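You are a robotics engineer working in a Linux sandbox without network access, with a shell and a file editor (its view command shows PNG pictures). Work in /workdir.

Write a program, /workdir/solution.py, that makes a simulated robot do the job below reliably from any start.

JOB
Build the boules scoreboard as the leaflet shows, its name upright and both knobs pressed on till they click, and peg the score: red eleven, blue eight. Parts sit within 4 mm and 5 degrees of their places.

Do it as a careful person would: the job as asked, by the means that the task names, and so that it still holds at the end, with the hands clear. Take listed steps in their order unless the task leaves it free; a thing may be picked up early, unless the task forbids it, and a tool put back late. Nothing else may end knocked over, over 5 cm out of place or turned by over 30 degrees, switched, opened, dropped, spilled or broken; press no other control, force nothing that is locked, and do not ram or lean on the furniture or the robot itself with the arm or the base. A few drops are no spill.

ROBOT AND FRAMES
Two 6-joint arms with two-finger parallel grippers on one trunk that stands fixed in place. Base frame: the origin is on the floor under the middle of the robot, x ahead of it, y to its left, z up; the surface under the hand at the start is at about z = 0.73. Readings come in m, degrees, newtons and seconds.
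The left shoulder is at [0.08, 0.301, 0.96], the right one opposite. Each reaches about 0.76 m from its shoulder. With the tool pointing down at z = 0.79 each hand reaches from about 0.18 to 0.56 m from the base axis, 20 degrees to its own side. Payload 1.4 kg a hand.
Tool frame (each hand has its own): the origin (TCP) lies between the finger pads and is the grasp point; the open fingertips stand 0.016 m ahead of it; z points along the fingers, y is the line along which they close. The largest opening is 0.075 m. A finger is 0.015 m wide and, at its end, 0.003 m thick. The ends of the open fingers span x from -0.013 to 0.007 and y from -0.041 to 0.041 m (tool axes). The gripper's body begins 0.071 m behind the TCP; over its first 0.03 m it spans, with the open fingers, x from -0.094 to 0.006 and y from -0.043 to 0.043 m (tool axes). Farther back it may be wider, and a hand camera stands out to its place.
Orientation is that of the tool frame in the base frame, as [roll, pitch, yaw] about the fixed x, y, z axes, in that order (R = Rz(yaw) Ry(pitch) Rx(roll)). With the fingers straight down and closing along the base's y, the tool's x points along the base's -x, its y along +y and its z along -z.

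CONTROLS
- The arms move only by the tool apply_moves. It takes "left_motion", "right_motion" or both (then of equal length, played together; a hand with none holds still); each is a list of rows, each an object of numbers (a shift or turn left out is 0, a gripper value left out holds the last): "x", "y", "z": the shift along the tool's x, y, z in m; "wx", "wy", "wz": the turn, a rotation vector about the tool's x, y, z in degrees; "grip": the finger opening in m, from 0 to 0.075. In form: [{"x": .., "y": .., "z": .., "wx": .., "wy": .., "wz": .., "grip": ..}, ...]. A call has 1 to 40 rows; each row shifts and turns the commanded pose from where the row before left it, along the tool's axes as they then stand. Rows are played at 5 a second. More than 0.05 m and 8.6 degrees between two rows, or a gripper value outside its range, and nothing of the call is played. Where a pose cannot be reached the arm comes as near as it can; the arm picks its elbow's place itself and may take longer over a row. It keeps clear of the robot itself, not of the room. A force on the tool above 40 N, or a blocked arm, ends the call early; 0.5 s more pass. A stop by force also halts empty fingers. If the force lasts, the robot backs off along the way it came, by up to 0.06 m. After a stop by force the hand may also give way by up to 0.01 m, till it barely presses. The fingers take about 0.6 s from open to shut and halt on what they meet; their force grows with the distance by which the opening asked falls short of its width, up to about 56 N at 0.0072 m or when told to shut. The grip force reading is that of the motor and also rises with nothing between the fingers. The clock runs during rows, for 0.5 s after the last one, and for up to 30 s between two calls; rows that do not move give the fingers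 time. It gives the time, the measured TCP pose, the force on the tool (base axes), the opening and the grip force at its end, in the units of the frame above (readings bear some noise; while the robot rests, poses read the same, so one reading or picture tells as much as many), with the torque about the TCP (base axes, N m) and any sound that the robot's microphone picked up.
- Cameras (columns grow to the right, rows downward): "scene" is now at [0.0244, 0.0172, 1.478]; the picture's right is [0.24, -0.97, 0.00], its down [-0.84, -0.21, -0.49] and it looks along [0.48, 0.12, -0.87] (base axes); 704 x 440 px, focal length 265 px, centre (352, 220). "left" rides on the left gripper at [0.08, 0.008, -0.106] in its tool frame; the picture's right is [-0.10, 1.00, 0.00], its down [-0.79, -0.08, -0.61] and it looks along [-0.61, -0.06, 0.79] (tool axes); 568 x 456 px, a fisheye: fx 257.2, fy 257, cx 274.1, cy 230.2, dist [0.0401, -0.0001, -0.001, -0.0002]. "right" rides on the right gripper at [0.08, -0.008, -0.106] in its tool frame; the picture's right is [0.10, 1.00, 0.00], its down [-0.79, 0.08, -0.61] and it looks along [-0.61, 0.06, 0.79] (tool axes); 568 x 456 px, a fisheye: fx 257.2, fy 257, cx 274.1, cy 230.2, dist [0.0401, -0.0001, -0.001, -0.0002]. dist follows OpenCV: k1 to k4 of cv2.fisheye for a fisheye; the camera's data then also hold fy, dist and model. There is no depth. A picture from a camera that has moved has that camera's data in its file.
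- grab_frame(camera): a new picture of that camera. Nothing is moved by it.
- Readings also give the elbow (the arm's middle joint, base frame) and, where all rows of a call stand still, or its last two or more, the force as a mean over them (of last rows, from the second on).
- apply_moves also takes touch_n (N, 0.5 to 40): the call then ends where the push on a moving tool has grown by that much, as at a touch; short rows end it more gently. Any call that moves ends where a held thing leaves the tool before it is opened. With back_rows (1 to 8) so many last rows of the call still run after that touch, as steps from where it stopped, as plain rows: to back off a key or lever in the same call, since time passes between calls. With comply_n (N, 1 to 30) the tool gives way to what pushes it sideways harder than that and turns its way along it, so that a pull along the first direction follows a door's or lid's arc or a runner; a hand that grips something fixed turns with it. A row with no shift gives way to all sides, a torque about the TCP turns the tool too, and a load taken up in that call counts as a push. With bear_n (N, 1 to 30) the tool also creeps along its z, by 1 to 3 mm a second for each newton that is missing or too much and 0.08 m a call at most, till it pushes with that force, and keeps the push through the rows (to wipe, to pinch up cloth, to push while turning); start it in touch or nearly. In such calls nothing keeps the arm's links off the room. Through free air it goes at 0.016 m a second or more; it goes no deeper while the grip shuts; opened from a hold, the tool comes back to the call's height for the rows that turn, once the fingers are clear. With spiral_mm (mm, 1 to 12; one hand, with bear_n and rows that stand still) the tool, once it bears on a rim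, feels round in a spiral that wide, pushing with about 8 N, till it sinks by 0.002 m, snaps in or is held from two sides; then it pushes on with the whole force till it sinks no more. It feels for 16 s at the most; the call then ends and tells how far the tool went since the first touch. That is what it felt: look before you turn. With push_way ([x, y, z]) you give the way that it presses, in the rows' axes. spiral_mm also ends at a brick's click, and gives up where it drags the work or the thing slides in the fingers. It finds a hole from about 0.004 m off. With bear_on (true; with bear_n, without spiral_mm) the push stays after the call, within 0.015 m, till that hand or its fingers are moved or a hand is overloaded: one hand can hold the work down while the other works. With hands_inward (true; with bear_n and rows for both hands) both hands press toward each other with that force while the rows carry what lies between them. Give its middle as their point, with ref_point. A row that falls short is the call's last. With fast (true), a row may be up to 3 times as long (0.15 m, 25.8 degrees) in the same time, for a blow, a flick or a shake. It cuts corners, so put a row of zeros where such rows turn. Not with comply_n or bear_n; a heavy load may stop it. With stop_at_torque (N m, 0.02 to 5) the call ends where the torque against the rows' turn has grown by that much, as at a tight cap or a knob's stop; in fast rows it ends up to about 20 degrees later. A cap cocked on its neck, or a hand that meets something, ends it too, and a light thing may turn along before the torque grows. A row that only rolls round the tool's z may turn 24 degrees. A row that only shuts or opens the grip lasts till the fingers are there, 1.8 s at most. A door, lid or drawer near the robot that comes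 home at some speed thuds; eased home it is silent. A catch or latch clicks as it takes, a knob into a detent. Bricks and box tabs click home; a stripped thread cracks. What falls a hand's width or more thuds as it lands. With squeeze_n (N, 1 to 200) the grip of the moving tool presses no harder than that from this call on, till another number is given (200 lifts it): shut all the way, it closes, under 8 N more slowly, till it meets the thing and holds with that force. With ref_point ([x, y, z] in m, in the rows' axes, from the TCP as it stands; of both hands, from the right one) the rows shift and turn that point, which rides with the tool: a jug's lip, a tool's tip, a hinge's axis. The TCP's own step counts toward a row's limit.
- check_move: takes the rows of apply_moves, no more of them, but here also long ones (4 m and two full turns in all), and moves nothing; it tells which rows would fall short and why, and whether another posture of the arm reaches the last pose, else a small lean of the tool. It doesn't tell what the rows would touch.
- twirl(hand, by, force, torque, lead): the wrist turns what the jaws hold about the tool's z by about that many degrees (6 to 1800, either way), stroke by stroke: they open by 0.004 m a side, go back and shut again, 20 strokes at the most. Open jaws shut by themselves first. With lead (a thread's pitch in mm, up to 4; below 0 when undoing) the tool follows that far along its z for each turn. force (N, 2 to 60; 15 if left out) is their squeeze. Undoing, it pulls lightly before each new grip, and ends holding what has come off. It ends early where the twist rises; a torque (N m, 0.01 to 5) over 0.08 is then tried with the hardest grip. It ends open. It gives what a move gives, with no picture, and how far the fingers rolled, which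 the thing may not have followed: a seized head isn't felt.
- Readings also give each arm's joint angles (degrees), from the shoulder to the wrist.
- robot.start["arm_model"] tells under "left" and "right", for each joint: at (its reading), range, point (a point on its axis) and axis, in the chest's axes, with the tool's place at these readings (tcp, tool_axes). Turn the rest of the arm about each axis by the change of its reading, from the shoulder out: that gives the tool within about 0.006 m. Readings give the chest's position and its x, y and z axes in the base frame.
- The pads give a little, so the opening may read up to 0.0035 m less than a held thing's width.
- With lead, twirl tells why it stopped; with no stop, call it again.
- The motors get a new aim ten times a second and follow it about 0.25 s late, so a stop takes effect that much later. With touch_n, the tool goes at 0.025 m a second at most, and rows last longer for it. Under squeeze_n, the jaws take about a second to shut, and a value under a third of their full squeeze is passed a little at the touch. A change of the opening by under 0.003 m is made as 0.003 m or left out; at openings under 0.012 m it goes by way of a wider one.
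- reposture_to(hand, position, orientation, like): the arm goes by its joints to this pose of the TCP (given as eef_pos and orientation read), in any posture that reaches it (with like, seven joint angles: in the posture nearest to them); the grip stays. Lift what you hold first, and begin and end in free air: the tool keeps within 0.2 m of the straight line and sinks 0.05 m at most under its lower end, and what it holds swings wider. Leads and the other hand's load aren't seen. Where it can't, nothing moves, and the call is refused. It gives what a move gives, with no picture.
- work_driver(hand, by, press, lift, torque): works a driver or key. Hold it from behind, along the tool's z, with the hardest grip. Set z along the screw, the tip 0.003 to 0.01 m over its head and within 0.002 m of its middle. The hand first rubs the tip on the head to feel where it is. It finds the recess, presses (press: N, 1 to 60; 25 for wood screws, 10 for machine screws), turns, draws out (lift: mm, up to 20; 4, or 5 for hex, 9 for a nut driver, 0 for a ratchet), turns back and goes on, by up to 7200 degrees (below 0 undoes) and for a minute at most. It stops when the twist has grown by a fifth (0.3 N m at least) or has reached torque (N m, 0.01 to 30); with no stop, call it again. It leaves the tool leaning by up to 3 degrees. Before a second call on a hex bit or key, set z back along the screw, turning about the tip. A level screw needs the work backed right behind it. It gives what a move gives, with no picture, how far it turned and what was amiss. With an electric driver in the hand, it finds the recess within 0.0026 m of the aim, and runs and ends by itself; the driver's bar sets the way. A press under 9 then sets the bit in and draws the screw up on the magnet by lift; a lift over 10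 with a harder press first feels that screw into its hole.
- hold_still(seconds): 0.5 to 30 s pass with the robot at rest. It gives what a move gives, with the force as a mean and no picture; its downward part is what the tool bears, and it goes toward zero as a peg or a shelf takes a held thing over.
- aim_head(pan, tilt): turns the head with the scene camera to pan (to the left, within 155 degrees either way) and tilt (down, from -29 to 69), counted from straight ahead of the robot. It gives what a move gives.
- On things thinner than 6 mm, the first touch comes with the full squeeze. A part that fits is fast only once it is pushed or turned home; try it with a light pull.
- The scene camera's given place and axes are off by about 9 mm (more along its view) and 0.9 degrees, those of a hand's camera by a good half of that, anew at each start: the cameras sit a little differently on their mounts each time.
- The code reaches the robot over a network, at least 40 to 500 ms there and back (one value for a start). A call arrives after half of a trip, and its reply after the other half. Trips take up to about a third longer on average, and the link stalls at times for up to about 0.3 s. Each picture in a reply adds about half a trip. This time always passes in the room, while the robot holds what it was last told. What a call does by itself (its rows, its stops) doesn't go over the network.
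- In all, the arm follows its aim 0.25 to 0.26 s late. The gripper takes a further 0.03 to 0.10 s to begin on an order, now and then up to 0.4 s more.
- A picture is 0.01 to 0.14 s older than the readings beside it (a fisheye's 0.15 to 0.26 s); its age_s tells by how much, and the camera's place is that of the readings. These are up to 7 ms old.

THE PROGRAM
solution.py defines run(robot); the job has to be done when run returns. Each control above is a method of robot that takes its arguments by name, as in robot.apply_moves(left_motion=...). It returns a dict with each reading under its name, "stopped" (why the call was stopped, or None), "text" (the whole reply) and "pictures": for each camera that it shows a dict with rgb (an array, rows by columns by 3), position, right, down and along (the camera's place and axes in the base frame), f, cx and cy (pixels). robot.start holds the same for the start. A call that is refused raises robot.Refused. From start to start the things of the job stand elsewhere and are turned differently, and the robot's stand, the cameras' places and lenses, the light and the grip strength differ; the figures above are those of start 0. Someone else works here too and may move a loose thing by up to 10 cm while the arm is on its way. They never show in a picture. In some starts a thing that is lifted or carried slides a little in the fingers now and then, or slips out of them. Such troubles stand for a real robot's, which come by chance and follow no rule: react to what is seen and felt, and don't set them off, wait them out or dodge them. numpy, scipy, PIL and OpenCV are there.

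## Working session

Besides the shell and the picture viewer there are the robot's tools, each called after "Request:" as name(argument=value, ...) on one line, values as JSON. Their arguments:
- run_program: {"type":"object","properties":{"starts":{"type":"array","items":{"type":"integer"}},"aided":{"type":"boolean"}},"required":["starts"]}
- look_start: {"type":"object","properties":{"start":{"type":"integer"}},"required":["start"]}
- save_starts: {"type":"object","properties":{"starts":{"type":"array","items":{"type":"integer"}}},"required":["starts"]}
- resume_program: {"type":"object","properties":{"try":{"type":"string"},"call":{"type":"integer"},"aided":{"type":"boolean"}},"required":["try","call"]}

Start 0 reads:
clock: 0.0
left_eef_pos: [0.3615, 0.313, 0.955]
left_orientation: [179.5, -0.2, 179.5]
left_force: [-1.1, -0.4, -0.5]
left_moment: [0.01, 0.03, 0.01]
left_finger_gap: 0.075
left_gripper_force: 0.0
left_joint angles: [-1.9, 16.5, 0.0, 91.4, 72.3, 90.5, -2.3]
left_elbow: [0.155, 0.303, 1.2131]
right_eef_pos: [0.3012, -0.3958, 0.9524]
right_orientation: [-179.4, -0.3, 179.7]
right_force: [-0.3, 0.2, 0.5]
right_moment: [-0.02, 0.0, 0.02]
right_finger_gap: 0.075
right_gripper_force: 0.0
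right_joint angles: [-18.3, 6.7, 0.0, 103.9, 69.6, 90.7, -18.0]
right_elbow: [0.1079, -0.316, 1.222]
chest position: [-0.0001, -0.0001, 0.9599]
chest axes: [[1.0, 0.0, 0.0], [0.0, 1.0, 0.0], [0.0, 0.0, 1.0]]
head pan, tilt: [13.7, 60.4]
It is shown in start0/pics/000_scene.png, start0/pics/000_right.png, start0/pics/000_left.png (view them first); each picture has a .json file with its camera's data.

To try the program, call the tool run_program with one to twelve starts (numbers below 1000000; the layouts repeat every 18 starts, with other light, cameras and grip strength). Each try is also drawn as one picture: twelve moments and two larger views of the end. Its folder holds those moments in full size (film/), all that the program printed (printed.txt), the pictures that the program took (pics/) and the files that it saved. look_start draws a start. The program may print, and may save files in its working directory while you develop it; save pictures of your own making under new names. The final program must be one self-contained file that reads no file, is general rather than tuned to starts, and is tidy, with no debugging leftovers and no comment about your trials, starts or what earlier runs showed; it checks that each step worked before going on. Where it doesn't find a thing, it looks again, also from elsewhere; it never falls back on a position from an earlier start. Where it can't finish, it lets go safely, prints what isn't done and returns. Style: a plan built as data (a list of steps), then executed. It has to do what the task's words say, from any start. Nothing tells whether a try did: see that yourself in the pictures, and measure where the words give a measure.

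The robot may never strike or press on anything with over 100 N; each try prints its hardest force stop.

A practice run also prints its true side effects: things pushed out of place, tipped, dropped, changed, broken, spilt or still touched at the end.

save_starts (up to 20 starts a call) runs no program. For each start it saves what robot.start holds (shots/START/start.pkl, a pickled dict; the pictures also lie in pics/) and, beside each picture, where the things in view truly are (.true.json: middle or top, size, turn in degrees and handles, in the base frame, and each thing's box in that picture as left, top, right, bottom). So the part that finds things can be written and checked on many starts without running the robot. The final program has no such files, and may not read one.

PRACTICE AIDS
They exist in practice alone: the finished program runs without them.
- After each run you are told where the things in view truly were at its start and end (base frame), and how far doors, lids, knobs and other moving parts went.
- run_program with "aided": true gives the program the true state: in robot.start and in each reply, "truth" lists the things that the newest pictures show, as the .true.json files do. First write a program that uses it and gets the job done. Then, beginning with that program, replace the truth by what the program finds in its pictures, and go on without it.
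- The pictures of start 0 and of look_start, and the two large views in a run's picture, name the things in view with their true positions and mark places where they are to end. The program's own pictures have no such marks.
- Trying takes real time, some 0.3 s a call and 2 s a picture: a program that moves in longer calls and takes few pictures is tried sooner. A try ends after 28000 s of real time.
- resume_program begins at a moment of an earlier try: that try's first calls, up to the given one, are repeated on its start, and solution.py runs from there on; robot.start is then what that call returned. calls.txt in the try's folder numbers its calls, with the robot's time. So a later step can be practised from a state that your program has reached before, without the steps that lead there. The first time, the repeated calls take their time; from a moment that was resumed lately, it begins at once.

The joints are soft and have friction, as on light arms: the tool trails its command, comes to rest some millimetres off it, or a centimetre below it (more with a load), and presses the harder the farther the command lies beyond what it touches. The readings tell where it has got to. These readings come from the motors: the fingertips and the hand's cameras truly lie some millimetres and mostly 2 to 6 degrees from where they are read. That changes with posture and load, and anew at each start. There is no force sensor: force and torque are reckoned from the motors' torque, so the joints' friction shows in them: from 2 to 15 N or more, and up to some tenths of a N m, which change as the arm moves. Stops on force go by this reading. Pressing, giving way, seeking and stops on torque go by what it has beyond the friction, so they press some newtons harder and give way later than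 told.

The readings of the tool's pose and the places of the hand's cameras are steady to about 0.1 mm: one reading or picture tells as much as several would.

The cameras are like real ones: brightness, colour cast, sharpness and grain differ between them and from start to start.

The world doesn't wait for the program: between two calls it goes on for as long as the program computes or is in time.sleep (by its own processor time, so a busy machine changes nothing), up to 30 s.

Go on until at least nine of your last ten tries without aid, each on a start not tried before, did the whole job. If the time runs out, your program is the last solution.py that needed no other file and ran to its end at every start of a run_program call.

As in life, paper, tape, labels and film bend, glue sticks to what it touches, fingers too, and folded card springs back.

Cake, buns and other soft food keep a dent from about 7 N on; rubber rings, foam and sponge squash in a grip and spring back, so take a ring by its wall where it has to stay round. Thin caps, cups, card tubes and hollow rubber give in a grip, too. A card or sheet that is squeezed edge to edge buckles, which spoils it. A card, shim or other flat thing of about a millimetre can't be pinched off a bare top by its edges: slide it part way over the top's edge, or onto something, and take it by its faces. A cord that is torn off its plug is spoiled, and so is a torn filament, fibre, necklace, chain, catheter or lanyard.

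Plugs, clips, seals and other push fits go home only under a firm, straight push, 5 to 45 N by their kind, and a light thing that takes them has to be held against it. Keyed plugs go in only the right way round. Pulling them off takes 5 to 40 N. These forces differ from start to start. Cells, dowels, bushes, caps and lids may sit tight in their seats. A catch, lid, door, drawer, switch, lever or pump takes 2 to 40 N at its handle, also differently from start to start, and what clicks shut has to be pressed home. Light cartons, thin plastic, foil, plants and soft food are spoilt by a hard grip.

```bash
cd /workdir; ls -laR . | head -50; nproc; free -g; python3 -V; python3 -c "import cv2, numpy, scipy; print(cv2.__version__, numpy.__version__, scipy.__version__)"; for f in start0/pics/*.json; do echo $f; cat $f; echo; done
```

```text
.:
total 16
drwxr-xr-x  4 agent agent 4096 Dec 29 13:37 .
drwxr-xr-x 22 root  root  4096 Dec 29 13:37 ..
drwxr-xr-x  2 agent agent 4096 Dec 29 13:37 pics
drwxr-xr-x  3 agent agent 4096 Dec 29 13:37 start0

./pics:
total 8
drwxr-xr-x 2 agent agent 4096 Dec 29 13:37 .
drwxr-xr-x 4 agent agent 4096 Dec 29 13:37 ..

./start0:
total 12
drwxr-xr-x 3 agent agent 4096 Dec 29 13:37 .
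drwxr-xr-x 4 agent agent 4096 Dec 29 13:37 ..
drwxr-xr-x 2 agent agent 4096 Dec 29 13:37 pics

./start0/pics:
total 1248
drwxr-xr-x 2 agent agent   4096 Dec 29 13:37 .
drwxr-xr-x 3 agent agent   4096 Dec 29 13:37 ..
-rw-r--r-- 1 agent agent    276 Jan  1  1970 000_left.json
-rw-r--r-- 1 agent agent 398438 Jan  1  1970 000_left.png
-rw-r--r-- 1 agent agent    276 Jan  1  1970 000_right.json
-rw-r--r-- 1 agent agent 391819 Jan  1  1970 000_right.png
-rw-r--r-- 1 agent agent    197 Jan  1  1970 000_scene.json
-rw-r--r-- 1 agent agent 461526 Jan  1  1970 000_scene.png
2
               total        used        free      shared  buff/cache   available
Mem:               3           0           3           0           0           3
Swap:              0           0           0
Python 3.13.15
4.12.0 2.3.5 1.16.1
start0/pics/000_left.json
{"position": [0.2822, 0.3206, 1.0623], "right": [0.1055, 0.9944, 0.0074], "down": [0.7874, -0.0882, 0.6101], "along": [0.6073, -0.0585, -0.7923], "f": 257.2, "cx": 274.1, "cy": 230.2, "fy": 257.0, "dist": [0.0401, -0.0001, -0.001, -0.0002], "model": "fisheye", "age_s": 0.239}
start0/pics/000_right.json
{"position": [0.2221, -0.4022, 1.0587], "right": [-0.0924, 0.9957, -0.0105], "down": [0.7897, 0.0797, 0.6084], "along": [0.6065, 0.0479, -0.7937], "f": 257.2, "cx": 274.1, "cy": 230.2, "fy": 257.0, "dist": [0.0401, -0.0001, -0.001, -0.0002], "model": "fisheye", "age_s": 0.25}
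start0/pics/000_scene.json
{"position": [0.0244, 0.0172, 1.478], "right": [0.2376, -0.9714, 0.0], "down": [-0.8447, -0.2066, -0.4937], "along": [0.4796, 0.1173, -0.8696], "f": 264.8, "cx": 352.0, "cy": 220.0, "age_s": 0.031}
```

View /workdir/start0/pics/000_scene.png

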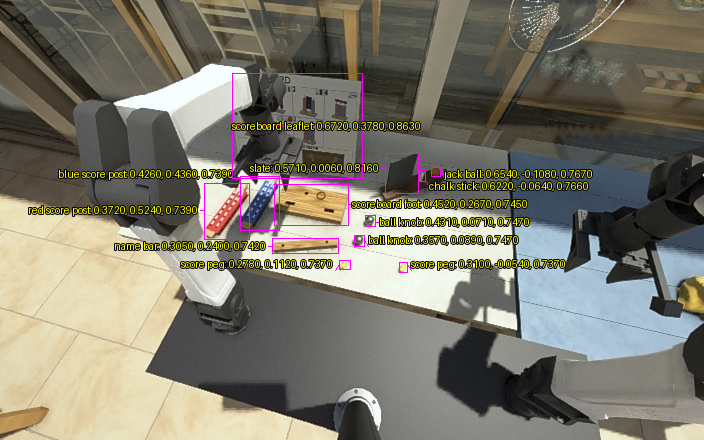

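View /workdir/start0/pics/000_right.png

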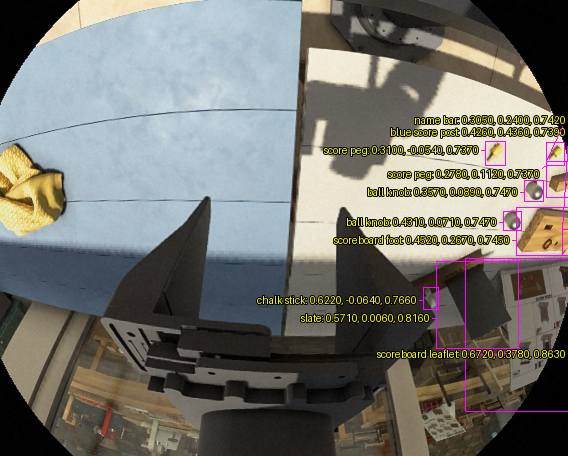

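View /workdir/start0/pics/000_left.png

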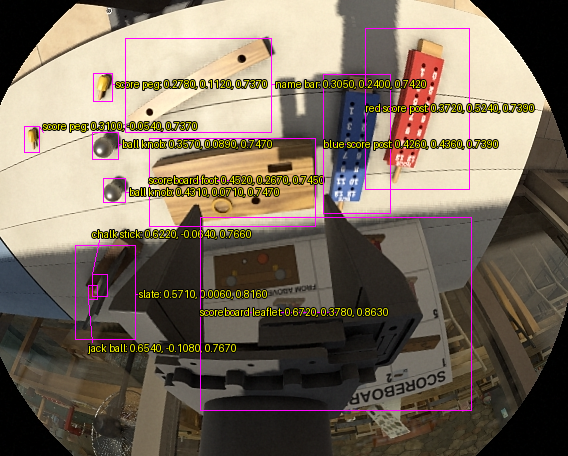

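Request:
save_starts(starts=[0,1,2,3,4,5,6,7,8,9,10,11,12,13,14,15,16,17])

```text
shots/0: start.pkl, pics/000_scene.true.json, pics/000_right.true.json, pics/000_left.true.json
shots/1: start.pkl, pics/000_scene.true.json, pics/000_right.true.json, pics/000_left.true.json
shots/2: start.pkl, pics/000_scene.true.json, pics/000_right.true.json, pics/000_left.true.json
shots/3: start.pkl, pics/000_scene.true.json, pics/000_right.true.json, pics/000_left.true.json
shots/4: start.pkl, pics/000_scene.true.json, pics/000_right.true.json, pics/000_left.true.json
shots/5: start.pkl, pics/000_scene.true.json, pics/000_right.true.json, pics/000_left.true.json
shots/6: start.pkl, pics/000_scene.true.json, pics/000_right.true.json, pics/000_left.true.json
shots/7: start.pkl, pics/000_scene.true.json, pics/000_right.true.json, pics/000_left.true.json
shots/8: start.pkl, pics/000_scene.true.json, pics/000_right.true.json, pics/000_left.true.json
shots/9: start.pkl, pics/000_scene.true.json, pics/000_right.true.json, pics/000_left.true.json
shots/10: start.pkl, pics/000_scene.true.json, pics/000_right.true.json, pics/000_left.true.json
shots/11: start.pkl, pics/000_scene.true.json, pics/000_right.true.json, pics/000_left.true.json
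shots/12: start.pkl, pics/000_scene.true.json, pics/000_right.true.json, pics/000_left.true.json
shots/13: start.pkl, pics/000_scene.true.json, pics/000_right.true.json, pics/000_left.true.json
shots/14: start.pkl, pics/000_scene.true.json, pics/000_right.true.json, pics/000_left.true.json
shots/15: start.pkl, pics/000_scene.true.json, pics/000_right.true.json, pics/000_left.true.json
shots/16: start.pkl, pics/000_scene.true.json, pics/000_right.true.json, pics/000_left.true.json
shots/17: start.pkl, pics/000_scene.true.json, pics/000_right.true.json, pics/000_left.true.json
```

```bash
cd /workdir; ls -R shots/0; cat shots/0/pics/000_scene.true.json; echo; cat shots/0/pics/000_left.true.json | head -c 1500; python3 -c "
import pickle,pprint
s=pickle.load(open('shots/0/start.pkl','rb'))
for k,v in s.items():
    if k=='pictures':
        for c,p in v.items(): print(c,{a:(b if a!='rgb' else b.shape) for a,b in p.items()})
    else: print(k); pprint.pprint(v,width=200)
"
```

```text
shots/0:
pics
start.pkl

shots/0/pics:
000_left.json
000_left.png
000_left.true.json
000_right.json
000_right.png
000_right.true.json
000_scene.json
000_scene.png
000_scene.true.json
{"time_s": 0.0, "things": [{"name": "scoreboard foot", "centre": [0.452, 0.267, 0.745], "size": [0.22, 0.104, 0.031], "yaw": 91.0, "tilt": 0, "foot_top_z": [0.73, 0.761], "box": [274, 184, 348, 225]}, {"name": "red score post", "centre": [0.372, 0.524, 0.739], "size": [0.046, 0.018, 0.217], "yaw": -99.0, "tilt": 90, "foot_top_z": [0.73, 0.748], "box": [204, 183, 249, 239]}, {"name": "score peg", "centre": [0.278, 0.112, 0.737], "size": [0.014, 0.014, 0.034], "yaw": -126.0, "tilt": 90, "foot_top_z": [0.73, 0.744], "box": [339, 260, 350, 269]}, {"name": "blue score post", "centre": [0.426, 0.436, 0.739], "size": [0.046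, 0.018, 0.217], "yaw": -96.0, "tilt": 90, "foot_top_z": [0.73, 0.748], "box": [240, 176, 279, 230]}, {"name": "score peg", "centre": [0.31, -0.054, 0.737], "size": [0.014, 0.014, 0.034], "yaw": -114.0, "tilt": 90, "foot_top_z": [0.73, 0.744], "box": [399, 262, 407, 272]}, {"name": "slate", "centre": [0.571, 0.006, 0.816], "size": [0.087, 0.006, 0.16], "yaw": -54.0, "tilt": 0, "foot_top_z": [0.736, 0.896], "box": [385, 153, 418, 193]}, {"name": "chalk stick", "centre": [0.622, -0.064, 0.766], "size": [0.012, 0.012, 0.06], "yaw": -54.0, "tilt": 0, "foot_top_z": [0.736, 0.796], "box": [419, 170, 425, 181]}, {"name": "jack ball", "centre": [0.654, -0.108, 0.767], "size": [0.03, 0.03, 0.03], "yaw": -54.0, "tilt": 0, "foot_top_z": [0.752, 0.782], "box": [431, 167, 440, 176]}, {"name": "name bar", "centre": [0.305, 0.24, 0.742], "size": [0.19, 0.024, 0.024], "yaw": -72.0, "tilt": 0, "foot_top_z": [0.73, 0.754], "box": [272, 238, 338, 253]}, {"name": "ball knob", "centre": [0.431, 0.071, 0.747], "size": [0.028, 0.03, 0.034], "yaw": 139.0, "tilt": 0, "foot_top_z": [0.73, 0.764], "box": [365, 215, 375, 226]}, {"name": "ball knob", "centre": [0.357, 0.089, 0.747], "size": [0.028, 0.03, 0.034], "yaw": 139.0, "tilt": 0, "foot_top_z": [0.73, 0.764], "box": [354, 235, 364, 246]}, {"name": "scoreboard leaflet", "centre": [0.672, 0.378, 0.863], "size": [0.42, 0.193, 0.265], "yaw": -86.0, "tilt": 0, "foot_top_z": [0.73, 0.995], "box": [232, 73, 362, 178]}]}
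{"time_s": 0.0, "things": [{"name": "scoreboard foot", "centre": [0.452, 0.267, 0.745], "size": [0.22, 0.104, 0.031], "yaw": 91.0, "tilt": 0, "foot_top_z": [0.73, 0.761], "box": [149, 138, 315, 226]}, {"name": "red score post", "centre": [0.372, 0.524, 0.739], "size": [0.046, 0.018, 0.217], "yaw": -99.0, "tilt": 90, "foot_top_z": [0.73, 0.748], "box": [365, 28, 469, 189]}, {"name": "score peg", "centre": [0.278, 0.112, 0.737], "size": [0.014, 0.014, 0.034], "yaw": -126.0, "tilt": 90, "foot_top_z": [0.73, 0.744], "box": [93, 73, 112, 101]}, {"name": "blue score post", "centre": [0.426, 0.436, 0.739], "size": [0.046, 0.018, 0.217], "yaw": -96.0, "tilt": 90, "foot_top_z": [0.73, 0.748], "box": [323, 74, 390, 213]}, {"name": "score peg", "centre": [0.31, -0.054, 0.737], "size": [0.014, 0.014, 0.034], "yaw": -114.0, "tilt": 90, "foot_top_z": [0.73, 0.744], "box": [24, 126, 39, 152]}, {"name": "slate", "centre": [0.571, 0.006, 0.816], "size": [0.087, 0.006, 0.16], "yaw": -54.0, "tilt": 0, "foot_top_z": [0.736, 0.896], "box": [75, 245, 135, 339]}, {"name": "chalk stick", "centre": [0.622, -0.064, 0.766], "size": [0.012, 0.012, 0.06], "yaw": -54.0, "tilt": 0, "foot_top_z": [0.736, 0.796], "box": [92, 274, 107, 296]}, {"name": "jack ball", "centre": [0.654, -0.108, 0.767], "size": [0.03, 0.03, 0.03], "yaw": -54.0, "tilt": 0, "foot_top_z": [0.752, 0.782], "box": [88, 285, 97, 299]}, {"name": "name bar", "centre": [0.305, 0.24, 0.742], "size": [0.19, 0.024, 0.024], "yaw": -72.0, "tilt":stopped
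None
text
('clock: 0.0\n'
 'left_eef_pos: [0.3615, 0.313, 0.955]\n'
 'left_orientation: [179.5, -0.2, 179.5]\n'
 'left_force: [-1.1, -0.4, -0.5]\n'
 'left_moment: [0.01, 0.03, 0.01]\n'
 'left_finger_gap: 0.075\n'
 'left_gripper_force: 0.0\n'
 'left_joint angles: [-1.9, 16.5, 0.0, 91.4, 72.3, 90.5, -2.3]\n'
 'left_elbow: [0.155, 0.303, 1.2131]\n'
 'right_eef_pos: [0.3012, -0.3958, 0.9524]\n'
 'right_orientation: [-179.4, -0.3, 179.7]\n'
 'right_force: [-0.3, 0.2, 0.5]\n'
 'right_moment: [-0.02, 0.0, 0.02]\n'
 'right_finger_gap: 0.075\n'
 'right_gripper_force: 0.0\n'
 'right_joint angles: [-18.3, 6.7, 0.0, 103.9, 69.6, 90.7, -18.0]\n'
 'right_elbow: [0.1079, -0.316, 1.222]\n'
 'chest position: [-0.0001, -0.0001, 0.9599]\n'
 'chest axes: [[1.0, 0.0, 0.0], [0.0, 1.0, 0.0], [0.0, 0.0, 1.0]]\n'
 'head pan, tilt: [13.7, 60.4]')
clock
0.0
left_eef_pos
[0.3615, 0.313, 0.955]
left_orientation
[179.5, -0.2, 179.5]
left_force
[-1.1, -0.4, -0.5]
left_moment
[0.01, 0.03, 0.01]
left_finger_gap
0.075
left_gripper_force
0.0
left_joint angles
[-1.9, 16.5, 0.0, 91.4, 72.3, 90.5, -2.3]
left_elbow
[0.155, 0.303, 1.2131]
right_eef_pos
[0.3012, -0.3958, 0.9524]
right_orientation
[-179.4, -0.3, 179.7]
right_force
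[-0.3, 0.2, 0.5]
right_moment
[-0.02, 0.0, 0.02]
right_finger_gap
0.075
right_gripper_force
0.0
right_joint angles
[-18.3, 6.7, 0.0, 103.9, 69.6, 90.7, -18.0]
right_elbow
[0.1079, -0.316, 1.222]
chest position
[-0.0001, -0.0001, 0.9599]
chest axes
[[1.0, 0.0, 0.0], [0.0, 1.0, 0.0], [0.0, 0.0, 1.0]]
head pan, tilt
[13.7, 60.4]
scene {'position': array([0.0244, 0.0172, 1.478 ]), 'right': array([ 0.2376, -0.9714,  0.    ]), 'down': array([-0.8447, -0.2066, -0.4937]), 'along': array([ 0.4796,  0.1173, -0.8696]), 'f': 264.8, 'cx': 352.0, 'cy': 220.0, 'age_s': 0.031, 'rgb': (440, 704, 3)}
right {'position': array([ 0.2221, -0.4022,  1.0587]), 'right': array([-0.0924,  0.9957, -0.0105]), 'down': array([0.7897, 0.0797, 0.6084]), 'along': array([ 0.6065,  0.0479, -0.7937]), 'f': 257.2, 'cx': 274.1, 'cy': 230.2, 'fy': 257.0, 'dist': array([ 0.0401, -0.0001, -0.001 , -0.0002]), 'model': 'fisheye', 'age_s': 0.25, 'rgb': (456, 568, 3)}
left {'position': array([0.2822, 0.3206, 1.0623]), 'right': array([0.1055, 0.9944, 0.0074]), 'down': array([ 0.7874, -0.0882,  0.6101]), 'along': array([ 0.6073, -0.0585, -0.7923]), 'f': 257.2, 'cx': 274.1, 'cy': 230.2, 'fy': 257.0, 'dist': array([ 0.0401, -0.0001, -0.001 , -0.0002]), 'model': 'fisheye', 'age_s': 0.239, 'rgb': (456, 568, 3)}
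arm_model
{'left': {'at': [-1.87, 16.47, 0.0, 91.36, 72.31, 90.46, -2.34],
          'axis': [[0.0, 0.0, -1.0], [-0.0327, 0.9995, 0.0], [0.0, 0.0, 0.0], [-0.0327, 0.9995, 0.0], [-0.0327, 0.9995, 0.0], [0.9995, 0.0327, -0.0025], [0.0027, -0.008, 1.0]],
          'point': [[0.06, 0.3, -0.0409], [0.08, 0.3006, 0.0], [0.08, 0.3006, 0.0], [0.1548, 0.3031, 0.2532], [0.4063, 0.3113, 0.2353], [0.4456, 0.3126, 0.1612], [0.406, 0.3116, 0.126]],
          'range': [[-148.0, 173.0], [-88.0, 118.0], [0.0, 0.0], [2.0, 175.0], [-88.0, 88.0], [2.0, 178.0], [-118.0, 118.0]],
          'slides': [False, False, False, False, False, False, False],
          'tcp': [0.3616, 0.313, -0.0049],
          'tool_axes': [[-1.0, 0.0081, 0.0028], [0.0081, 0.9999, 0.008], [-0.0027, 0.008, -1.0]]},
 'right': {'at': [-18.25, 6.67, 0.0, 103.87, 69.55, 90.65, -17.96],
           'axis': [[0.0, 0.0, 1.0], [0.3132, 0.9497, 0.0], [0.0, 0.0, 0.0], [0.3132, 0.9497, 0.0], [0.3132, 0.9497, 0.0], [-0.9497, 0.3132, 0.0015], [-0.005, -0.0103, -0.9999]],
           'point': [[0.06, -0.3, -0.0409], [0.079, -0.3062, 0.0], [0.079, -0.3062, 0.0], [0.1081, -0.3158, 0.2622], [0.346, -0.3943, 0.2325], [0.3834, -0.4067, 0.1584], [0.3457, -0.3946, 0.1232]],
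           'range': [[-148.0, 173.0], [-88.0, 118.0], [0.0, 0.0], [2.0, 175.0], [-88.0, 88.0], [2.0, 178.0], [-118.0, 118.0]],
           'slides': [False, False, False, False, False, False, False],
           'tcp': [0.3011, -0.3958, -0.0076],
           'tool_axes': [[-1.0, 0.0052, 0.005], [0.0051, 0.9999, -0.0104], [-0.005, -0.0103, -0.9999]]}}
```

```bash
cd /workdir; python3 -c "
import json,pickle
for i in range(18):
    s=pickle.load(open(f'shots/{i}/start.pkl','rb'))
    print('---',i,s['left_eef_pos'],s['right_eef_pos'],s['head pan, tilt'],s['chest position'], s['pictures']['scene']['f'])
    seen={}
    for c in ['scene','left','right']:
        for t in json.load(open(f'shots/{i}/pics/000_{c}.true.json'))['things']:
            seen[(t['name'],tuple(t['centre']))]=t
    for k in sorted(seen):
        t=seen[k]; print('   ',t['name'],t['centre'],t['size'],t['yaw'],t['tilt'],t['foot_top_z'],{a:b for a,b in t.items() if a not in ('name','centre','size','yaw','tilt','foot_top_z','box')})
"
python3 -c "
from PIL import Image
for k in range(3):
    W=Image.new('RGB',(704*2,440*3))
    for j in range(6):
        W.paste(Image.open(f'shots/{k*6+j}/pics/000_scene.png'),(704*(j%2),440*(j//2)))
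    W.save(f'pics/sc{k}.png')
"
```

```text
--- 0 [0.3615, 0.313, 0.955] [0.3012, -0.3958, 0.9524] [13.7, 60.4] [-0.0001, -0.0001, 0.9599] 264.8
    ball knob [0.357, 0.089, 0.747] [0.028, 0.03, 0.034] 139.0 0 [0.73, 0.764] {}
    ball knob [0.431, 0.071, 0.747] [0.028, 0.03, 0.034] 139.0 0 [0.73, 0.764] {}
    blue score post [0.426, 0.436, 0.739] [0.046, 0.018, 0.217] -96.0 90 [0.73, 0.748] {}
    chalk stick [0.622, -0.064, 0.766] [0.012, 0.012, 0.06] -54.0 0 [0.736, 0.796] {}
    jack ball [0.654, -0.108, 0.767] [0.03, 0.03, 0.03] -54.0 0 [0.752, 0.782] {}
    name bar [0.305, 0.24, 0.742] [0.19, 0.024, 0.024] -72.0 0 [0.73, 0.754] {}
    red score post [0.372, 0.524, 0.739] [0.046, 0.018, 0.217] -99.0 90 [0.73, 0.748] {}
    score peg [0.278, 0.112, 0.737] [0.014, 0.014, 0.034] -126.0 90 [0.73, 0.744] {}
    score peg [0.31, -0.054, 0.737] [0.014, 0.014, 0.034] -114.0 90 [0.73, 0.744] {}
    scoreboard foot [0.452, 0.267, 0.745] [0.22, 0.104, 0.031] 91.0 0 [0.73, 0.761] {}
    scoreboard leaflet [0.672, 0.378, 0.863] [0.42, 0.193, 0.265] -86.0 0 [0.73, 0.995] {}
    slate [0.571, 0.006, 0.816] [0.087, 0.006, 0.16] -54.0 0 [0.736, 0.896] {}
--- 1 [0.2546, 0.4677, 0.9956] [0.3057, -0.128, 0.9955] [11.0, 60.6] [0.0, -0.0001, 0.9601] 304.6
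    ball knob [0.446, 0.099, 0.747] [0.028, 0.03, 0.034] 117.0 0 [0.73, 0.764] {}
    ball knob [0.463, -0.2, 0.747] [0.028, 0.03, 0.034] 147.0 0 [0.73, 0.764] {}
    blue score post [0.426, 0.358, 0.739] [0.046, 0.018, 0.217] -97.0 90 [0.73, 0.748] {}
    chalk stick [0.517, -0.08, 0.766] [0.012, 0.012, 0.06] -71.0 0 [0.736, 0.796] {}
    jack ball [0.534, -0.131, 0.767] [0.03, 0.03, 0.03] -71.0 0 [0.752, 0.782] {}
    name bar [0.316, 0.121, 0.742] [0.19, 0.024, 0.024] 101.0 0 [0.73, 0.754] {}
    red score post [0.492, 0.458, 0.739] [0.046, 0.018, 0.217] -90.0 90 [0.73, 0.748] {}
    score peg [0.33, -0.094, 0.737] [0.014, 0.014, 0.034] -55.0 90 [0.73, 0.744] {}
    score peg [0.403, -0.03, 0.737] [0.014, 0.014, 0.034] -103.0 90 [0.73, 0.744] {}
    scoreboard foot [0.491, 0.198, 0.745] [0.22, 0.104, 0.031] 176.0 0 [0.73, 0.761] {}
    slate [0.489, 0.002, 0.816] [0.087, 0.006, 0.16] -71.0 0 [0.736, 0.896] {}
    slate holder [0.506, -0.05, 0.743] [0.22, 0.05, 0.027] -71.0 0 [0.73, 0.757] {}
--- 2 [0.3055, 0.1314, 0.9984] [0.3082, -0.1242, 1.0068] [14.0, 60.4] [0.0003, -0.0, 0.96] 299.9
    ball knob [0.421, -0.028, 0.747] [0.028, 0.03, 0.034] -78.0 0 [0.73, 0.764] {}
    ball knob [0.532, 0.06, 0.747] [0.028, 0.03, 0.034] -18.0 0 [0.73, 0.764] {}
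    blue score post [0.36, 0.351, 0.739] [0.046, 0.018, 0.217] -110.0 90 [0.73, 0.748] {}
    chalk stick [0.492, -0.148, 0.766] [0.012, 0.012, 0.06] -88.0 0 [0.736, 0.796] {}
    jack ball [0.493, -0.202, 0.767] [0.03, 0.03, 0.03] -88.0 0 [0.752, 0.782] {}
    name bar [0.282, 0.174, 0.742] [0.19, 0.024, 0.024] 108.0 0 [0.73, 0.754] {}
    red score post [0.504, 0.474, 0.739] [0.046, 0.018, 0.217] -101.0 90 [0.73, 0.748] {}
    score peg [0.328, -0.08, 0.737] [0.014, 0.014, 0.034] -84.0 90 [0.73, 0.744] {}
    score peg [0.393, -0.162, 0.737] [0.014, 0.014, 0.034] -110.0 90 [0.73, 0.744] {}
    scoreboard foot [0.412, 0.149, 0.745] [0.22, 0.104, 0.031] -94.0 0 [0.73, 0.761] {}
    scoreboard leaflet [0.715, 0.088, 0.863] [0.42, 0.193, 0.265] -94.0 0 [0.73, 0.995] {}
    slate [0.489, -0.061, 0.816] [0.087, 0.006, 0.16] -88.0 0 [0.736, 0.896] {}
    slate holder [0.491, -0.116, 0.743] [0.22, 0.05, 0.027] -88.0 0 [0.73, 0.757] {}
--- 3 [0.3083, 0.1246, 0.956] [0.2477, -0.4812, 0.9981] [-1.7, 55.9] [0.0001, -0.0, 0.96] 305.0
    ball knob [0.509, -0.202, 0.747] [0.028, 0.03, 0.034] 39.0 0 [0.73, 0.764] {}
    ball knob [0.521, -0.309, 0.747] [0.028, 0.03, 0.034] 171.0 0 [0.73, 0.764] {}
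    blue score post [0.523, 0.3, 0.739] [0.046, 0.018, 0.217] -92.0 90 [0.73, 0.748] {}
    chalk stick [0.687, -0.217, 0.766] [0.012, 0.012, 0.06] -60.0 0 [0.736, 0.796] {}
    jack ball [0.713, -0.264, 0.767] [0.03, 0.03, 0.03] -60.0 0 [0.752, 0.782] {}
    name bar [0.386, 0.153, 0.742] [0.19, 0.024, 0.024] -113.0 0 [0.73, 0.754] {}
    red score post [0.461, 0.385, 0.739] [0.046, 0.018, 0.217] -86.0 90 [0.73, 0.748] {}
    score peg [0.372, -0.087, 0.737] [0.014, 0.014, 0.034] -54.0 90 [0.73, 0.744] {}
    score peg [0.516, -0.09, 0.737] [0.014, 0.014, 0.034] -116.0 90 [0.73, 0.744] {}
    scoreboard foot [0.574, 0.059, 0.745] [0.22, 0.104, 0.031] 41.0 0 [0.73, 0.761] {}
    slate [0.644, -0.141, 0.816] [0.087, 0.006, 0.16] -60.0 0 [0.736, 0.896] {}
--- 4 [0.2756, 0.4356, 0.9827] [0.3009, -0.1433, 0.9827] [12.4, 65.9] [-0.0002, 0.0001, 0.9601] 274.1
    ball knob [0.206, -0.192, 0.747] [0.028, 0.03, 0.034] 73.0 0 [0.73, 0.764] {}
    ball knob [0.365, -0.235, 0.747] [0.028, 0.03, 0.034] 69.0 0 [0.73, 0.764] {}
    blue score post [0.438, 0.293, 0.739] [0.046, 0.018, 0.217] -86.0 90 [0.73, 0.748] {}
    chalk stick [0.5, -0.164, 0.766] [0.012, 0.012, 0.06] -87.0 0 [0.736, 0.796] {}
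    jack ball [0.503, -0.217, 0.767] [0.03, 0.03, 0.03] -87.0 0 [0.752, 0.782] {}
    name bar [0.242, 0.002, 0.742] [0.19, 0.024, 0.024] 49.0 0 [0.73, 0.754] {}
    red score post [0.483, 0.415, 0.739] [0.046, 0.018, 0.217] -116.0 90 [0.73, 0.748] {}
    score peg [0.242, -0.122, 0.737] [0.014, 0.014, 0.034] -69.0 90 [0.73, 0.744] {}
    score peg [0.354, -0.039, 0.737] [0.014, 0.014, 0.034] -106.0 90 [0.73, 0.744] {}
    scoreboard foot [0.422, 0.125, 0.745] [0.22, 0.104, 0.031] -103.0 0 [0.73, 0.761] {}
    slate [0.495, -0.077, 0.816] [0.087, 0.006, 0.16] -87.0 0 [0.736, 0.896] {}
    slate holder [0.498, -0.132, 0.743] [0.22, 0.05, 0.027] -87.0 0 [0.73, 0.757] {}
--- 5 [0.2468, 0.3049, 0.9783] [0.271, 0.026, 0.9806] [44.0, 58.9] [0.0001, 0.0, 0.96] 352.5
    ball knob [0.456, 0.226, 0.747] [0.028, 0.03, 0.034] 141.0 0 [0.73, 0.764] {}
    ball knob [0.656, 0.482, 0.747] [0.028, 0.03, 0.034] -155.0 0 [0.73, 0.764] {}
    blue score post [0.201, 0.553, 0.739] [0.046, 0.018, 0.217] -54.0 90 [0.73, 0.748] {}
    chalk stick [0.62, 0.242, 0.766] [0.012, 0.012, 0.06] -45.0 0 [0.736, 0.796] {}
    jack ball [0.658, 0.204, 0.767] [0.03, 0.03, 0.03] -45.0 0 [0.752, 0.782] {}
    name bar [0.348, 0.295, 0.742] [0.19, 0.024, 0.024] -66.0 0 [0.73, 0.754] {}
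    red score post [0.125, 0.656, 0.739] [0.046, 0.018, 0.217] -71.0 90 [0.73, 0.748] {}
    score peg [0.41, 0.17, 0.737] [0.014, 0.014, 0.034] -16.0 90 [0.73, 0.744] {}
    score peg [0.418, 0.098, 0.737] [0.014, 0.014, 0.034] -10.0 90 [0.73, 0.744] {}
    scoreboard foot [0.416, 0.458, 0.745] [0.22, 0.104, 0.031] -42.0 0 [0.73, 0.761] {}
    slate [0.559, 0.304, 0.816] [0.087, 0.006, 0.16] -45.0 0 [0.736, 0.896] {}
    slate holder [0.598, 0.265, 0.743] [0.22, 0.05, 0.027] -45.0 0 [0.73, 0.757] {}
--- 6 [0.3165, 0.1108, 0.9555] [0.2442, -0.4839, 0.989] [-2.5, 67.4] [-0.0001, 0.0, 0.96] 316.8
    ball knob [0.198, 0.162, 0.747] [0.028, 0.03, 0.034] 0.0 0 [0.73, 0.764] {}
    ball knob [0.509, -0.352, 0.747] [0.028, 0.03, 0.034] -132.0 0 [0.73, 0.764] {}
    blue score post [0.379, 0.285, 0.739] [0.046, 0.018, 0.217] -90.0 90 [0.73, 0.748] {}
    chalk stick [0.49, -0.228, 0.766] [0.012, 0.012, 0.06] -107.0 0 [0.736, 0.796] {}
    jack ball [0.474, -0.279, 0.767] [0.03, 0.03, 0.03] -107.0 0 [0.752, 0.782] {}
    name bar [0.347, -0.158, 0.742] [0.19, 0.024, 0.024] -65.0 0 [0.73, 0.754] {}
    red score post [0.336, 0.374, 0.739] [0.046, 0.018, 0.217] -98.0 90 [0.73, 0.748] {}
    score peg [0.211, -0.156, 0.737] [0.014, 0.014, 0.034] -127.0 90 [0.73, 0.744] {}
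    score peg [0.25, -0.105, 0.737] [0.014, 0.014, 0.034] -76.0 90 [0.73, 0.744] {}
    scoreboard foot [0.419, 0.119, 0.745] [0.22, 0.104, 0.031] 139.0 0 [0.73, 0.761] {}
    scoreboard leaflet [0.672, 0.183, 0.863] [0.42, 0.193, 0.265] -91.0 0 [0.73, 0.995] {}
    slate [0.516, -0.145, 0.816] [0.087, 0.006, 0.16] -107.0 0 [0.736, 0.896] {}
    slate holder [0.5, -0.197, 0.743] [0.22, 0.05, 0.027] -107.0 0 [0.73, 0.757] {}
--- 7 [0.3077, 0.1327, 0.9556] [0.3456, -0.1896, 0.9556] [4.9, 57.3] [0.0002, -0.0, 0.9601] 291.5
    ball knob [0.432, -0.209, 0.747] [0.028, 0.03, 0.034] -107.0 0 [0.73, 0.764] {}
    ball knob [0.481, -0.201, 0.747] [0.028, 0.03, 0.034] -7.0 0 [0.73, 0.764] {}
    blue score post [0.535, 0.328, 0.739] [0.046, 0.018, 0.217] -86.0 90 [0.73, 0.748] {}
    chalk stick [0.637, -0.177, 0.766] [0.012, 0.012, 0.06] -114.0 0 [0.736, 0.796] {}
    jack ball [0.615, -0.227, 0.767] [0.03, 0.03, 0.03] -114.0 0 [0.752, 0.782] {}
    name bar [0.368, 0.112, 0.742] [0.19, 0.024, 0.024] -78.0 0 [0.73, 0.754] {}
    red score post [0.455, 0.409, 0.739] [0.046, 0.018, 0.217] -88.0 90 [0.73, 0.748] {}
    score peg [0.439, -0.075, 0.737] [0.014, 0.014, 0.034] -70.0 90 [0.73, 0.744] {}
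    score peg [0.448, -0.032, 0.737] [0.014, 0.014, 0.034] -99.0 90 [0.73, 0.744] {}
    scoreboard foot [0.534, 0.159, 0.745] [0.22, 0.104, 0.031] -64.0 0 [0.73, 0.761] {}
    slate [0.672, -0.098, 0.816] [0.087, 0.006, 0.16] -114.0 0 [0.736, 0.896] {}
    slate holder [0.65, -0.148, 0.743] [0.22, 0.05, 0.027] -114.0 0 [0.73, 0.757] {}
--- 8 [0.2868, 0.1717, 0.9965] [0.2698, -0.4504, 1.0076] [23.4, 63.6] [-0.0001, 0.0001, 0.9598] 315.0
    ball knob [0.214, 0.191, 0.747] [0.028, 0.03, 0.034] 154.0 0 [0.73, 0.764] {}
    ball knob [0.372, -0.199, 0.747] [0.028, 0.03, 0.034] 115.0 0 [0.73, 0.764] {}
    blue score post [0.402, 0.397, 0.739] [0.046, 0.018, 0.217] -91.0 90 [0.73, 0.748] {}
    chalk stick [0.509, -0.121, 0.766] [0.012, 0.012, 0.06] -116.0 0 [0.736, 0.796] {}
    jack ball [0.485, -0.17, 0.767] [0.03, 0.03, 0.03] -116.0 0 [0.752, 0.782] {}
    name bar [0.272, 0.131, 0.742] [0.19, 0.024, 0.024] -90.0 0 [0.73, 0.754] {}
    red score post [0.389, 0.49, 0.739] [0.046, 0.018, 0.217] -85.0 90 [0.73, 0.748] {}
    score peg [0.205, -0.065, 0.737] [0.014, 0.014, 0.034] -58.0 90 [0.73, 0.744] {}
    score peg [0.333, 0.03, 0.737] [0.014, 0.014, 0.034] -92.0 90 [0.73, 0.744] {}
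    scoreboard foot [0.442, 0.182, 0.745] [0.22, 0.104, 0.031] 75.0 0 [0.73, 0.761] {}
    scoreboard leaflet [0.645, 0.26, 0.863] [0.42, 0.193, 0.265] -92.0 0 [0.73, 0.995] {}
    slate [0.547, -0.043, 0.816] [0.087, 0.006, 0.16] -116.0 0 [0.736, 0.896] {}
    slate holder [0.523, -0.093, 0.743] [0.22, 0.05, 0.027] -116.0 0 [0.73, 0.757] {}
--- 9 [0.3262, 0.0804, 0.9548] [0.293, -0.2637, 0.9884] [-1.0, 60.5] [-0.0001, 0.0002, 0.9601] 335.4
    ball knob [0.239, -0.119, 0.747] [0.028, 0.03, 0.034] -152.0 0 [0.73, 0.764] {}
    ball knob [0.32, -0.188, 0.747] [0.028, 0.03, 0.034] 132.0 0 [0.73, 0.764] {}
    blue score post [0.334, 0.249, 0.739] [0.046, 0.018, 0.217] -86.0 90 [0.73, 0.748] {}
    chalk stick [0.505, -0.292, 0.766] [0.012, 0.012, 0.06] -119.0 0 [0.736, 0.796] {}
    jack ball [0.479, -0.339, 0.767] [0.03, 0.03, 0.03] -119.0 0 [0.752, 0.782] {}
    name bar [0.43, 0.18, 0.742] [0.19, 0.024, 0.024] 174.0 0 [0.73, 0.754] {}
    red score post [0.387, 0.334, 0.739] [0.046, 0.018, 0.217] -95.0 90 [0.73, 0.748] {}
    score peg [0.255, -0.212, 0.737] [0.014, 0.014, 0.034] -88.0 90 [0.73, 0.744] {}
    score peg [0.261, -0.171, 0.737] [0.014, 0.014, 0.034] -89.0 90 [0.73, 0.744] {}
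    scoreboard foot [0.382, 0.001, 0.745] [0.22, 0.104, 0.031] -91.0 0 [0.73, 0.761] {}
    scoreboard leaflet [0.667, 0.203, 0.863] [0.42, 0.193, 0.265] -88.0 0 [0.73, 0.995] {}
    slate [0.547, -0.216, 0.816] [0.087, 0.006, 0.16] -119.0 0 [0.736, 0.896] {}
    slate holder [0.52, -0.264, 0.743] [0.22, 0.05, 0.027] -119.0 0 [0.73, 0.757] {}
--- 10 [0.2558, 0.0919, 1.0163] [0.3109, -0.538, 0.9556] [21.1, 61.3] [0.0002, 0.0001, 0.96] 358.2
    ball knob [0.376, -0.273, 0.747] [0.028, 0.03, 0.034] -60.0 0 [0.73, 0.764] {}
    ball knob [0.436, -0.157, 0.747] [0.028, 0.03, 0.034] 161.0 0 [0.73, 0.764] {}
    blue score post [0.434, 0.333, 0.739] [0.046, 0.018, 0.217] -89.0 90 [0.73, 0.748] {}
    chalk stick [0.588, -0.183, 0.766] [0.012, 0.012, 0.06] -74.0 0 [0.736, 0.796] {}
    jack ball [0.603, -0.235, 0.767] [0.03, 0.03, 0.03] -74.0 0 [0.752, 0.782] {}
    name bar [0.317, 0.185, 0.742] [0.19, 0.024, 0.024] -93.0 0 [0.73, 0.754] {}
    red score post [0.424, 0.455, 0.739] [0.046, 0.018, 0.217] -61.0 90 [0.73, 0.748] {}
    score peg [0.3, -0.103, 0.737] [0.014, 0.014, 0.034] -94.0 90 [0.73, 0.744] {}
    score peg [0.368, -0.106, 0.737] [0.014, 0.014, 0.034] -98.0 90 [0.73, 0.744] {}
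    scoreboard foot [0.481, 0.152, 0.745] [0.22, 0.104, 0.031] 64.0 0 [0.73, 0.761] {}
    slate [0.564, -0.1, 0.816] [0.087, 0.006, 0.16] -74.0 0 [0.736, 0.896] {}
--- 11 [0.3457, 0.2597, 0.9908] [0.322, -0.0857, 0.9549] [7.1, 60.3] [-0.0001, -0.0001, 0.96] 271.9
    ball knob [0.386, 0.216, 0.747] [0.028, 0.03, 0.034] 154.0 0 [0.73, 0.764] {}
    ball knob [0.691, 0.012, 0.747] [0.028, 0.03, 0.034] -165.0 0 [0.73, 0.764] {}
    blue score post [0.444, 0.389, 0.739] [0.046, 0.018, 0.217] -84.0 90 [0.73, 0.748] {}
    chalk stick [0.539, -0.128, 0.766] [0.012, 0.012, 0.06] -101.0 0 [0.736, 0.796] {}
    jack ball [0.528, -0.181, 0.767] [0.03, 0.03, 0.03] -101.0 0 [0.752, 0.782] {}
    name bar [0.408, 0.067, 0.742] [0.19, 0.024, 0.024] 91.0 0 [0.73, 0.754] {}
    red score post [0.44, 0.488, 0.739] [0.046, 0.018, 0.217] -99.0 90 [0.73, 0.748] {}
    score peg [0.357, 0.066, 0.737] [0.014, 0.014, 0.034] -121.0 90 [0.73, 0.744] {}
    score peg [0.387, -0.111, 0.737] [0.014, 0.014, 0.034] -61.0 90 [0.73, 0.744] {}
    scoreboard foot [0.537, 0.209, 0.745] [0.22, 0.104, 0.031] -111.0 0 [0.73, 0.761] {}
    slate [0.557, -0.043, 0.816] [0.087, 0.006, 0.16] -101.0 0 [0.736, 0.896] {}
    slate holder [0.546, -0.097, 0.743] [0.22, 0.05, 0.027] -101.0 0 [0.73, 0.757] {}
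--- 12 [0.2991, 0.1476, 1.0192] [0.2781, -0.444, 0.9546] [26.3, 59.6] [0.0002, 0.0001, 0.96] 330.2
    ball knob [0.393, -0.029, 0.747] [0.028, 0.03, 0.034] 151.0 0 [0.73, 0.764] {}
    ball knob [0.399, -0.126, 0.747] [0.028, 0.03, 0.034] 101.0 0 [0.73, 0.764] {}
    blue score post [0.4, 0.384, 0.739] [0.046, 0.018, 0.217] -91.0 90 [0.73, 0.748] {}
    chalk stick [0.53, -0.163, 0.766] [0.012, 0.012, 0.06] -83.0 0 [0.736, 0.796] {}
    jack ball [0.537, -0.217, 0.767] [0.03, 0.03, 0.03] -83.0 0 [0.752, 0.782] {}
    name bar [0.264, 0.173, 0.742] [0.19, 0.024, 0.024] 89.0 0 [0.73, 0.754] {}
    red score post [0.367, 0.489, 0.739] [0.046, 0.018, 0.217] -79.0 90 [0.73, 0.748] {}
    score peg [0.268, 0.044, 0.737] [0.014, 0.014, 0.034] -104.0 90 [0.73, 0.744] {}
    score peg [0.336, -0.093, 0.737] [0.014, 0.014, 0.034] -64.0 90 [0.73, 0.744] {}
    scoreboard foot [0.426, 0.209, 0.745] [0.22, 0.104, 0.031] -70.0 0 [0.73, 0.761] {}
    slate [0.52, -0.077, 0.816] [0.087, 0.006, 0.16] -83.0 0 [0.736, 0.896] {}
    slate holder [0.526, -0.131, 0.743] [0.22, 0.05, 0.027] -83.0 0 [0.73, 0.757] {}
--- 13 [0.2923, 0.1603, 0.9841] [0.2686, -0.4527, 1.0159] [24.9, 56.6] [0.0001, 0.0001, 0.96] 286.3
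    ball knob [0.379, 0.048, 0.747] [0.028, 0.03, 0.034] 87.0 0 [0.73, 0.764] {}
    ball knob [0.388, -0.218, 0.747] [0.028, 0.03, 0.034] 127.0 0 [0.73, 0.764] {}
    blue score post [0.539, 0.301, 0.739] [0.046, 0.018, 0.217] -86.0 90 [0.73, 0.748] {}
    chalk stick [0.532, -0.178, 0.766] [0.012, 0.012, 0.06] -74.0 0 [0.736, 0.796] {}
    jack ball [0.547, -0.23, 0.767] [0.03, 0.03, 0.03] -74.0 0 [0.752, 0.782] {}
    name bar [0.444, 0.116, 0.742] [0.19, 0.024, 0.024] -97.0 0 [0.73, 0.754] {}
    red score post [0.464, 0.451, 0.739] [0.046, 0.018, 0.217] -71.0 90 [0.73, 0.748] {}
    score peg [0.373, -0.056, 0.737] [0.014, 0.014, 0.034] -108.0 90 [0.73, 0.744] {}
    score peg [0.426, -0.028, 0.737] [0.014, 0.014, 0.034] -122.0 90 [0.73, 0.744] {}
    scoreboard foot [0.563, 0.117, 0.745] [0.22, 0.104, 0.031] -98.0 0 [0.73, 0.761] {}
    slate [0.509, -0.095, 0.816] [0.087, 0.006, 0.16] -74.0 0 [0.736, 0.896] {}
--- 14 [0.278, 0.1861, 1.0094] [0.3221, -0.0889, 0.9554] [28.0, 48.9] [0.0001, 0.0001, 0.96] 268.1
    ball knob [0.36, 0.22, 0.747] [0.028, 0.03, 0.034] 156.0 0 [0.73, 0.764] {}
    ball knob [0.489, 0.261, 0.747] [0.028, 0.03, 0.034] -169.0 0 [0.73, 0.764] {}
    blue score post [0.481, 0.448, 0.739] [0.046, 0.018, 0.217] -86.0 90 [0.73, 0.748] {}
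    chalk stick [0.501, -0.082, 0.766] [0.012, 0.012, 0.06] -87.0 0 [0.736, 0.796] {}
    jack ball [0.504, -0.135, 0.767] [0.03, 0.03, 0.03] -87.0 0 [0.752, 0.782] {}
    name bar [0.414, 0.167, 0.742] [0.19, 0.024, 0.024] -94.0 0 [0.73, 0.754] {}
    red score post [0.491, 0.568, 0.739] [0.046, 0.018, 0.217] -74.0 90 [0.73, 0.748] {}
    score peg [0.386, -0.075, 0.737] [0.014, 0.014, 0.034] -70.0 90 [0.73, 0.744] {}
    score peg [0.405, 0.008, 0.737] [0.014, 0.014, 0.034] -118.0 90 [0.73, 0.744] {}
    scoreboard foot [0.609, 0.259, 0.745] [0.22, 0.104, 0.031] -72.0 0 [0.73, 0.761] {}
    slate [0.497, 0.005, 0.816] [0.087, 0.006, 0.16] -87.0 0 [0.736, 0.896] {}
    slate holder [0.5, -0.05, 0.743] [0.22, 0.05, 0.027] -87.0 0 [0.73, 0.757] {}
--- 15 [0.3243, 0.0856, 0.9559] [0.3317, -0.2126, 0.9981] [10.1, 62.8] [-0.0, 0.0002, 0.9601] 329.0
    ball knob [0.405, -0.086, 0.747] [0.028, 0.03, 0.034] 15.0 0 [0.73, 0.764] {}
    ball knob [0.474, -0.01, 0.747] [0.028, 0.03, 0.034] 4.0 0 [0.73, 0.764] {}
    blue score post [0.391, 0.292, 0.739] [0.046, 0.018, 0.217] -90.0 90 [0.73, 0.748] {}
    chalk stick [0.479, -0.234, 0.766] [0.012, 0.012, 0.06] -99.0 0 [0.736, 0.796] {}
    jack ball [0.471, -0.287, 0.767] [0.03, 0.03, 0.03] -99.0 0 [0.752, 0.782] {}
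    name bar [0.29, 0.079, 0.742] [0.19, 0.024, 0.024] 134.0 0 [0.73, 0.754] {}
    red score post [0.439, 0.42, 0.739] [0.046, 0.018, 0.217] -64.0 90 [0.73, 0.748] {}
    score peg [0.255, -0.092, 0.737] [0.014, 0.014, 0.034] -61.0 90 [0.73, 0.744] {}
    score peg [0.354, -0.128, 0.737] [0.014, 0.014, 0.034] -80.0 90 [0.73, 0.744] {}
    scoreboard foot [0.453, 0.135, 0.745] [0.22, 0.104, 0.031] -95.0 0 [0.73, 0.761] {}
    scoreboard leaflet [0.698, 0.25, 0.863] [0.42, 0.193, 0.265] -79.0 0 [0.73, 0.995] {}
    slate [0.493, -0.148, 0.816] [0.087, 0.006, 0.16] -99.0 0 [0.736, 0.896] {}
    slate holder [0.485, -0.202, 0.743] [0.22, 0.05, 0.027] -99.0 0 [0.73, 0.757] {}
--- 16 [0.3057, 0.1329, 0.9558] [0.3155, -0.1084, 0.9854] [18.8, 64.7] [-0.0, -0.0002, 0.9601] 327.0
    ball knob [0.303, 0.114, 0.747] [0.028, 0.03, 0.034] -97.0 0 [0.73, 0.764] {}
    ball knob [0.359, -0.224, 0.747] [0.028, 0.03, 0.034] -80.0 0 [0.73, 0.764] {}
    blue score post [0.503, 0.347, 0.739] [0.046, 0.018, 0.217] -89.0 90 [0.73, 0.748] {}
    chalk stick [0.532, -0.206, 0.766] [0.012, 0.012, 0.06] -104.0 0 [0.736, 0.796] {}
    jack ball [0.518, -0.258, 0.767] [0.03, 0.03, 0.03] -104.0 0 [0.752, 0.782] {}
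    name bar [0.405, 0.222, 0.742] [0.19, 0.024, 0.024] 41.0 0 [0.73, 0.754] {}
    red score post [0.454, 0.468, 0.739] [0.046, 0.018, 0.217] -120.0 90 [0.73, 0.748] {}
    score peg [0.265, -0.093, 0.737] [0.014, 0.014, 0.034] -103.0 90 [0.73, 0.744] {}
    score peg [0.351, -0.075, 0.737] [0.014, 0.014, 0.034] -127.0 90 [0.73, 0.744] {}
    scoreboard foot [0.469, 0.066, 0.745] [0.22, 0.104, 0.031] 177.0 0 [0.73, 0.761] {}
    scoreboard leaflet [0.733, 0.154, 0.863] [0.42, 0.193, 0.265] -89.0 0 [0.73, 0.995] {}
    slate [0.554, -0.122, 0.816] [0.087, 0.006, 0.16] -104.0 0 [0.736, 0.896] {}
    slate holder [0.54, -0.175, 0.743] [0.22, 0.05, 0.027] -104.0 0 [0.73, 0.757] {}
--- 17 [0.321, 0.0975, 0.9556] [0.3253, -0.2225, 0.9553] [15.4, 61.6] [-0.0001, -0.0, 0.9599] 280.4
    ball knob [0.253, -0.035, 0.747] [0.028, 0.03, 0.034] -105.0 0 [0.73, 0.764] {}
    ball knob [0.581, -0.154, 0.747] [0.028, 0.03, 0.034] -10.0 0 [0.73, 0.764] {}
    blue score post [0.414, 0.286, 0.739] [0.046, 0.018, 0.217] -94.0 90 [0.73, 0.748] {}
    chalk stick [0.468, -0.259, 0.766] [0.012, 0.012, 0.06] -99.0 0 [0.736, 0.796] {}
    jack ball [0.459, -0.313, 0.767] [0.03, 0.03, 0.03] -99.0 0 [0.752, 0.782] {}
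    name bar [0.376, 0.008, 0.742] [0.19, 0.024, 0.024] -83.0 0 [0.73, 0.754] {}
    red score post [0.402, 0.391, 0.739] [0.046, 0.018, 0.217] -71.0 90 [0.73, 0.748] {}
    score peg [0.251, -0.202, 0.737] [0.014, 0.014, 0.034] -118.0 90 [0.73, 0.744] {}
    score peg [0.323, -0.134, 0.737] [0.014, 0.014, 0.034] -117.0 90 [0.73, 0.744] {}
    scoreboard foot [0.494, 0.115, 0.745] [0.22, 0.104, 0.031] 101.0 0 [0.73, 0.761] {}
    scoreboard leaflet [0.691, 0.193, 0.863] [0.42, 0.193, 0.265] -92.0 0 [0.73, 0.995] {}
    slate [0.482, -0.173, 0.816] [0.087, 0.006, 0.16] -99.0 0 [0.736, 0.896] {}
    slate holder [0.473, -0.228, 0.743] [0.22, 0.05, 0.027] -99.0 0 [0.73, 0.757] {}
```

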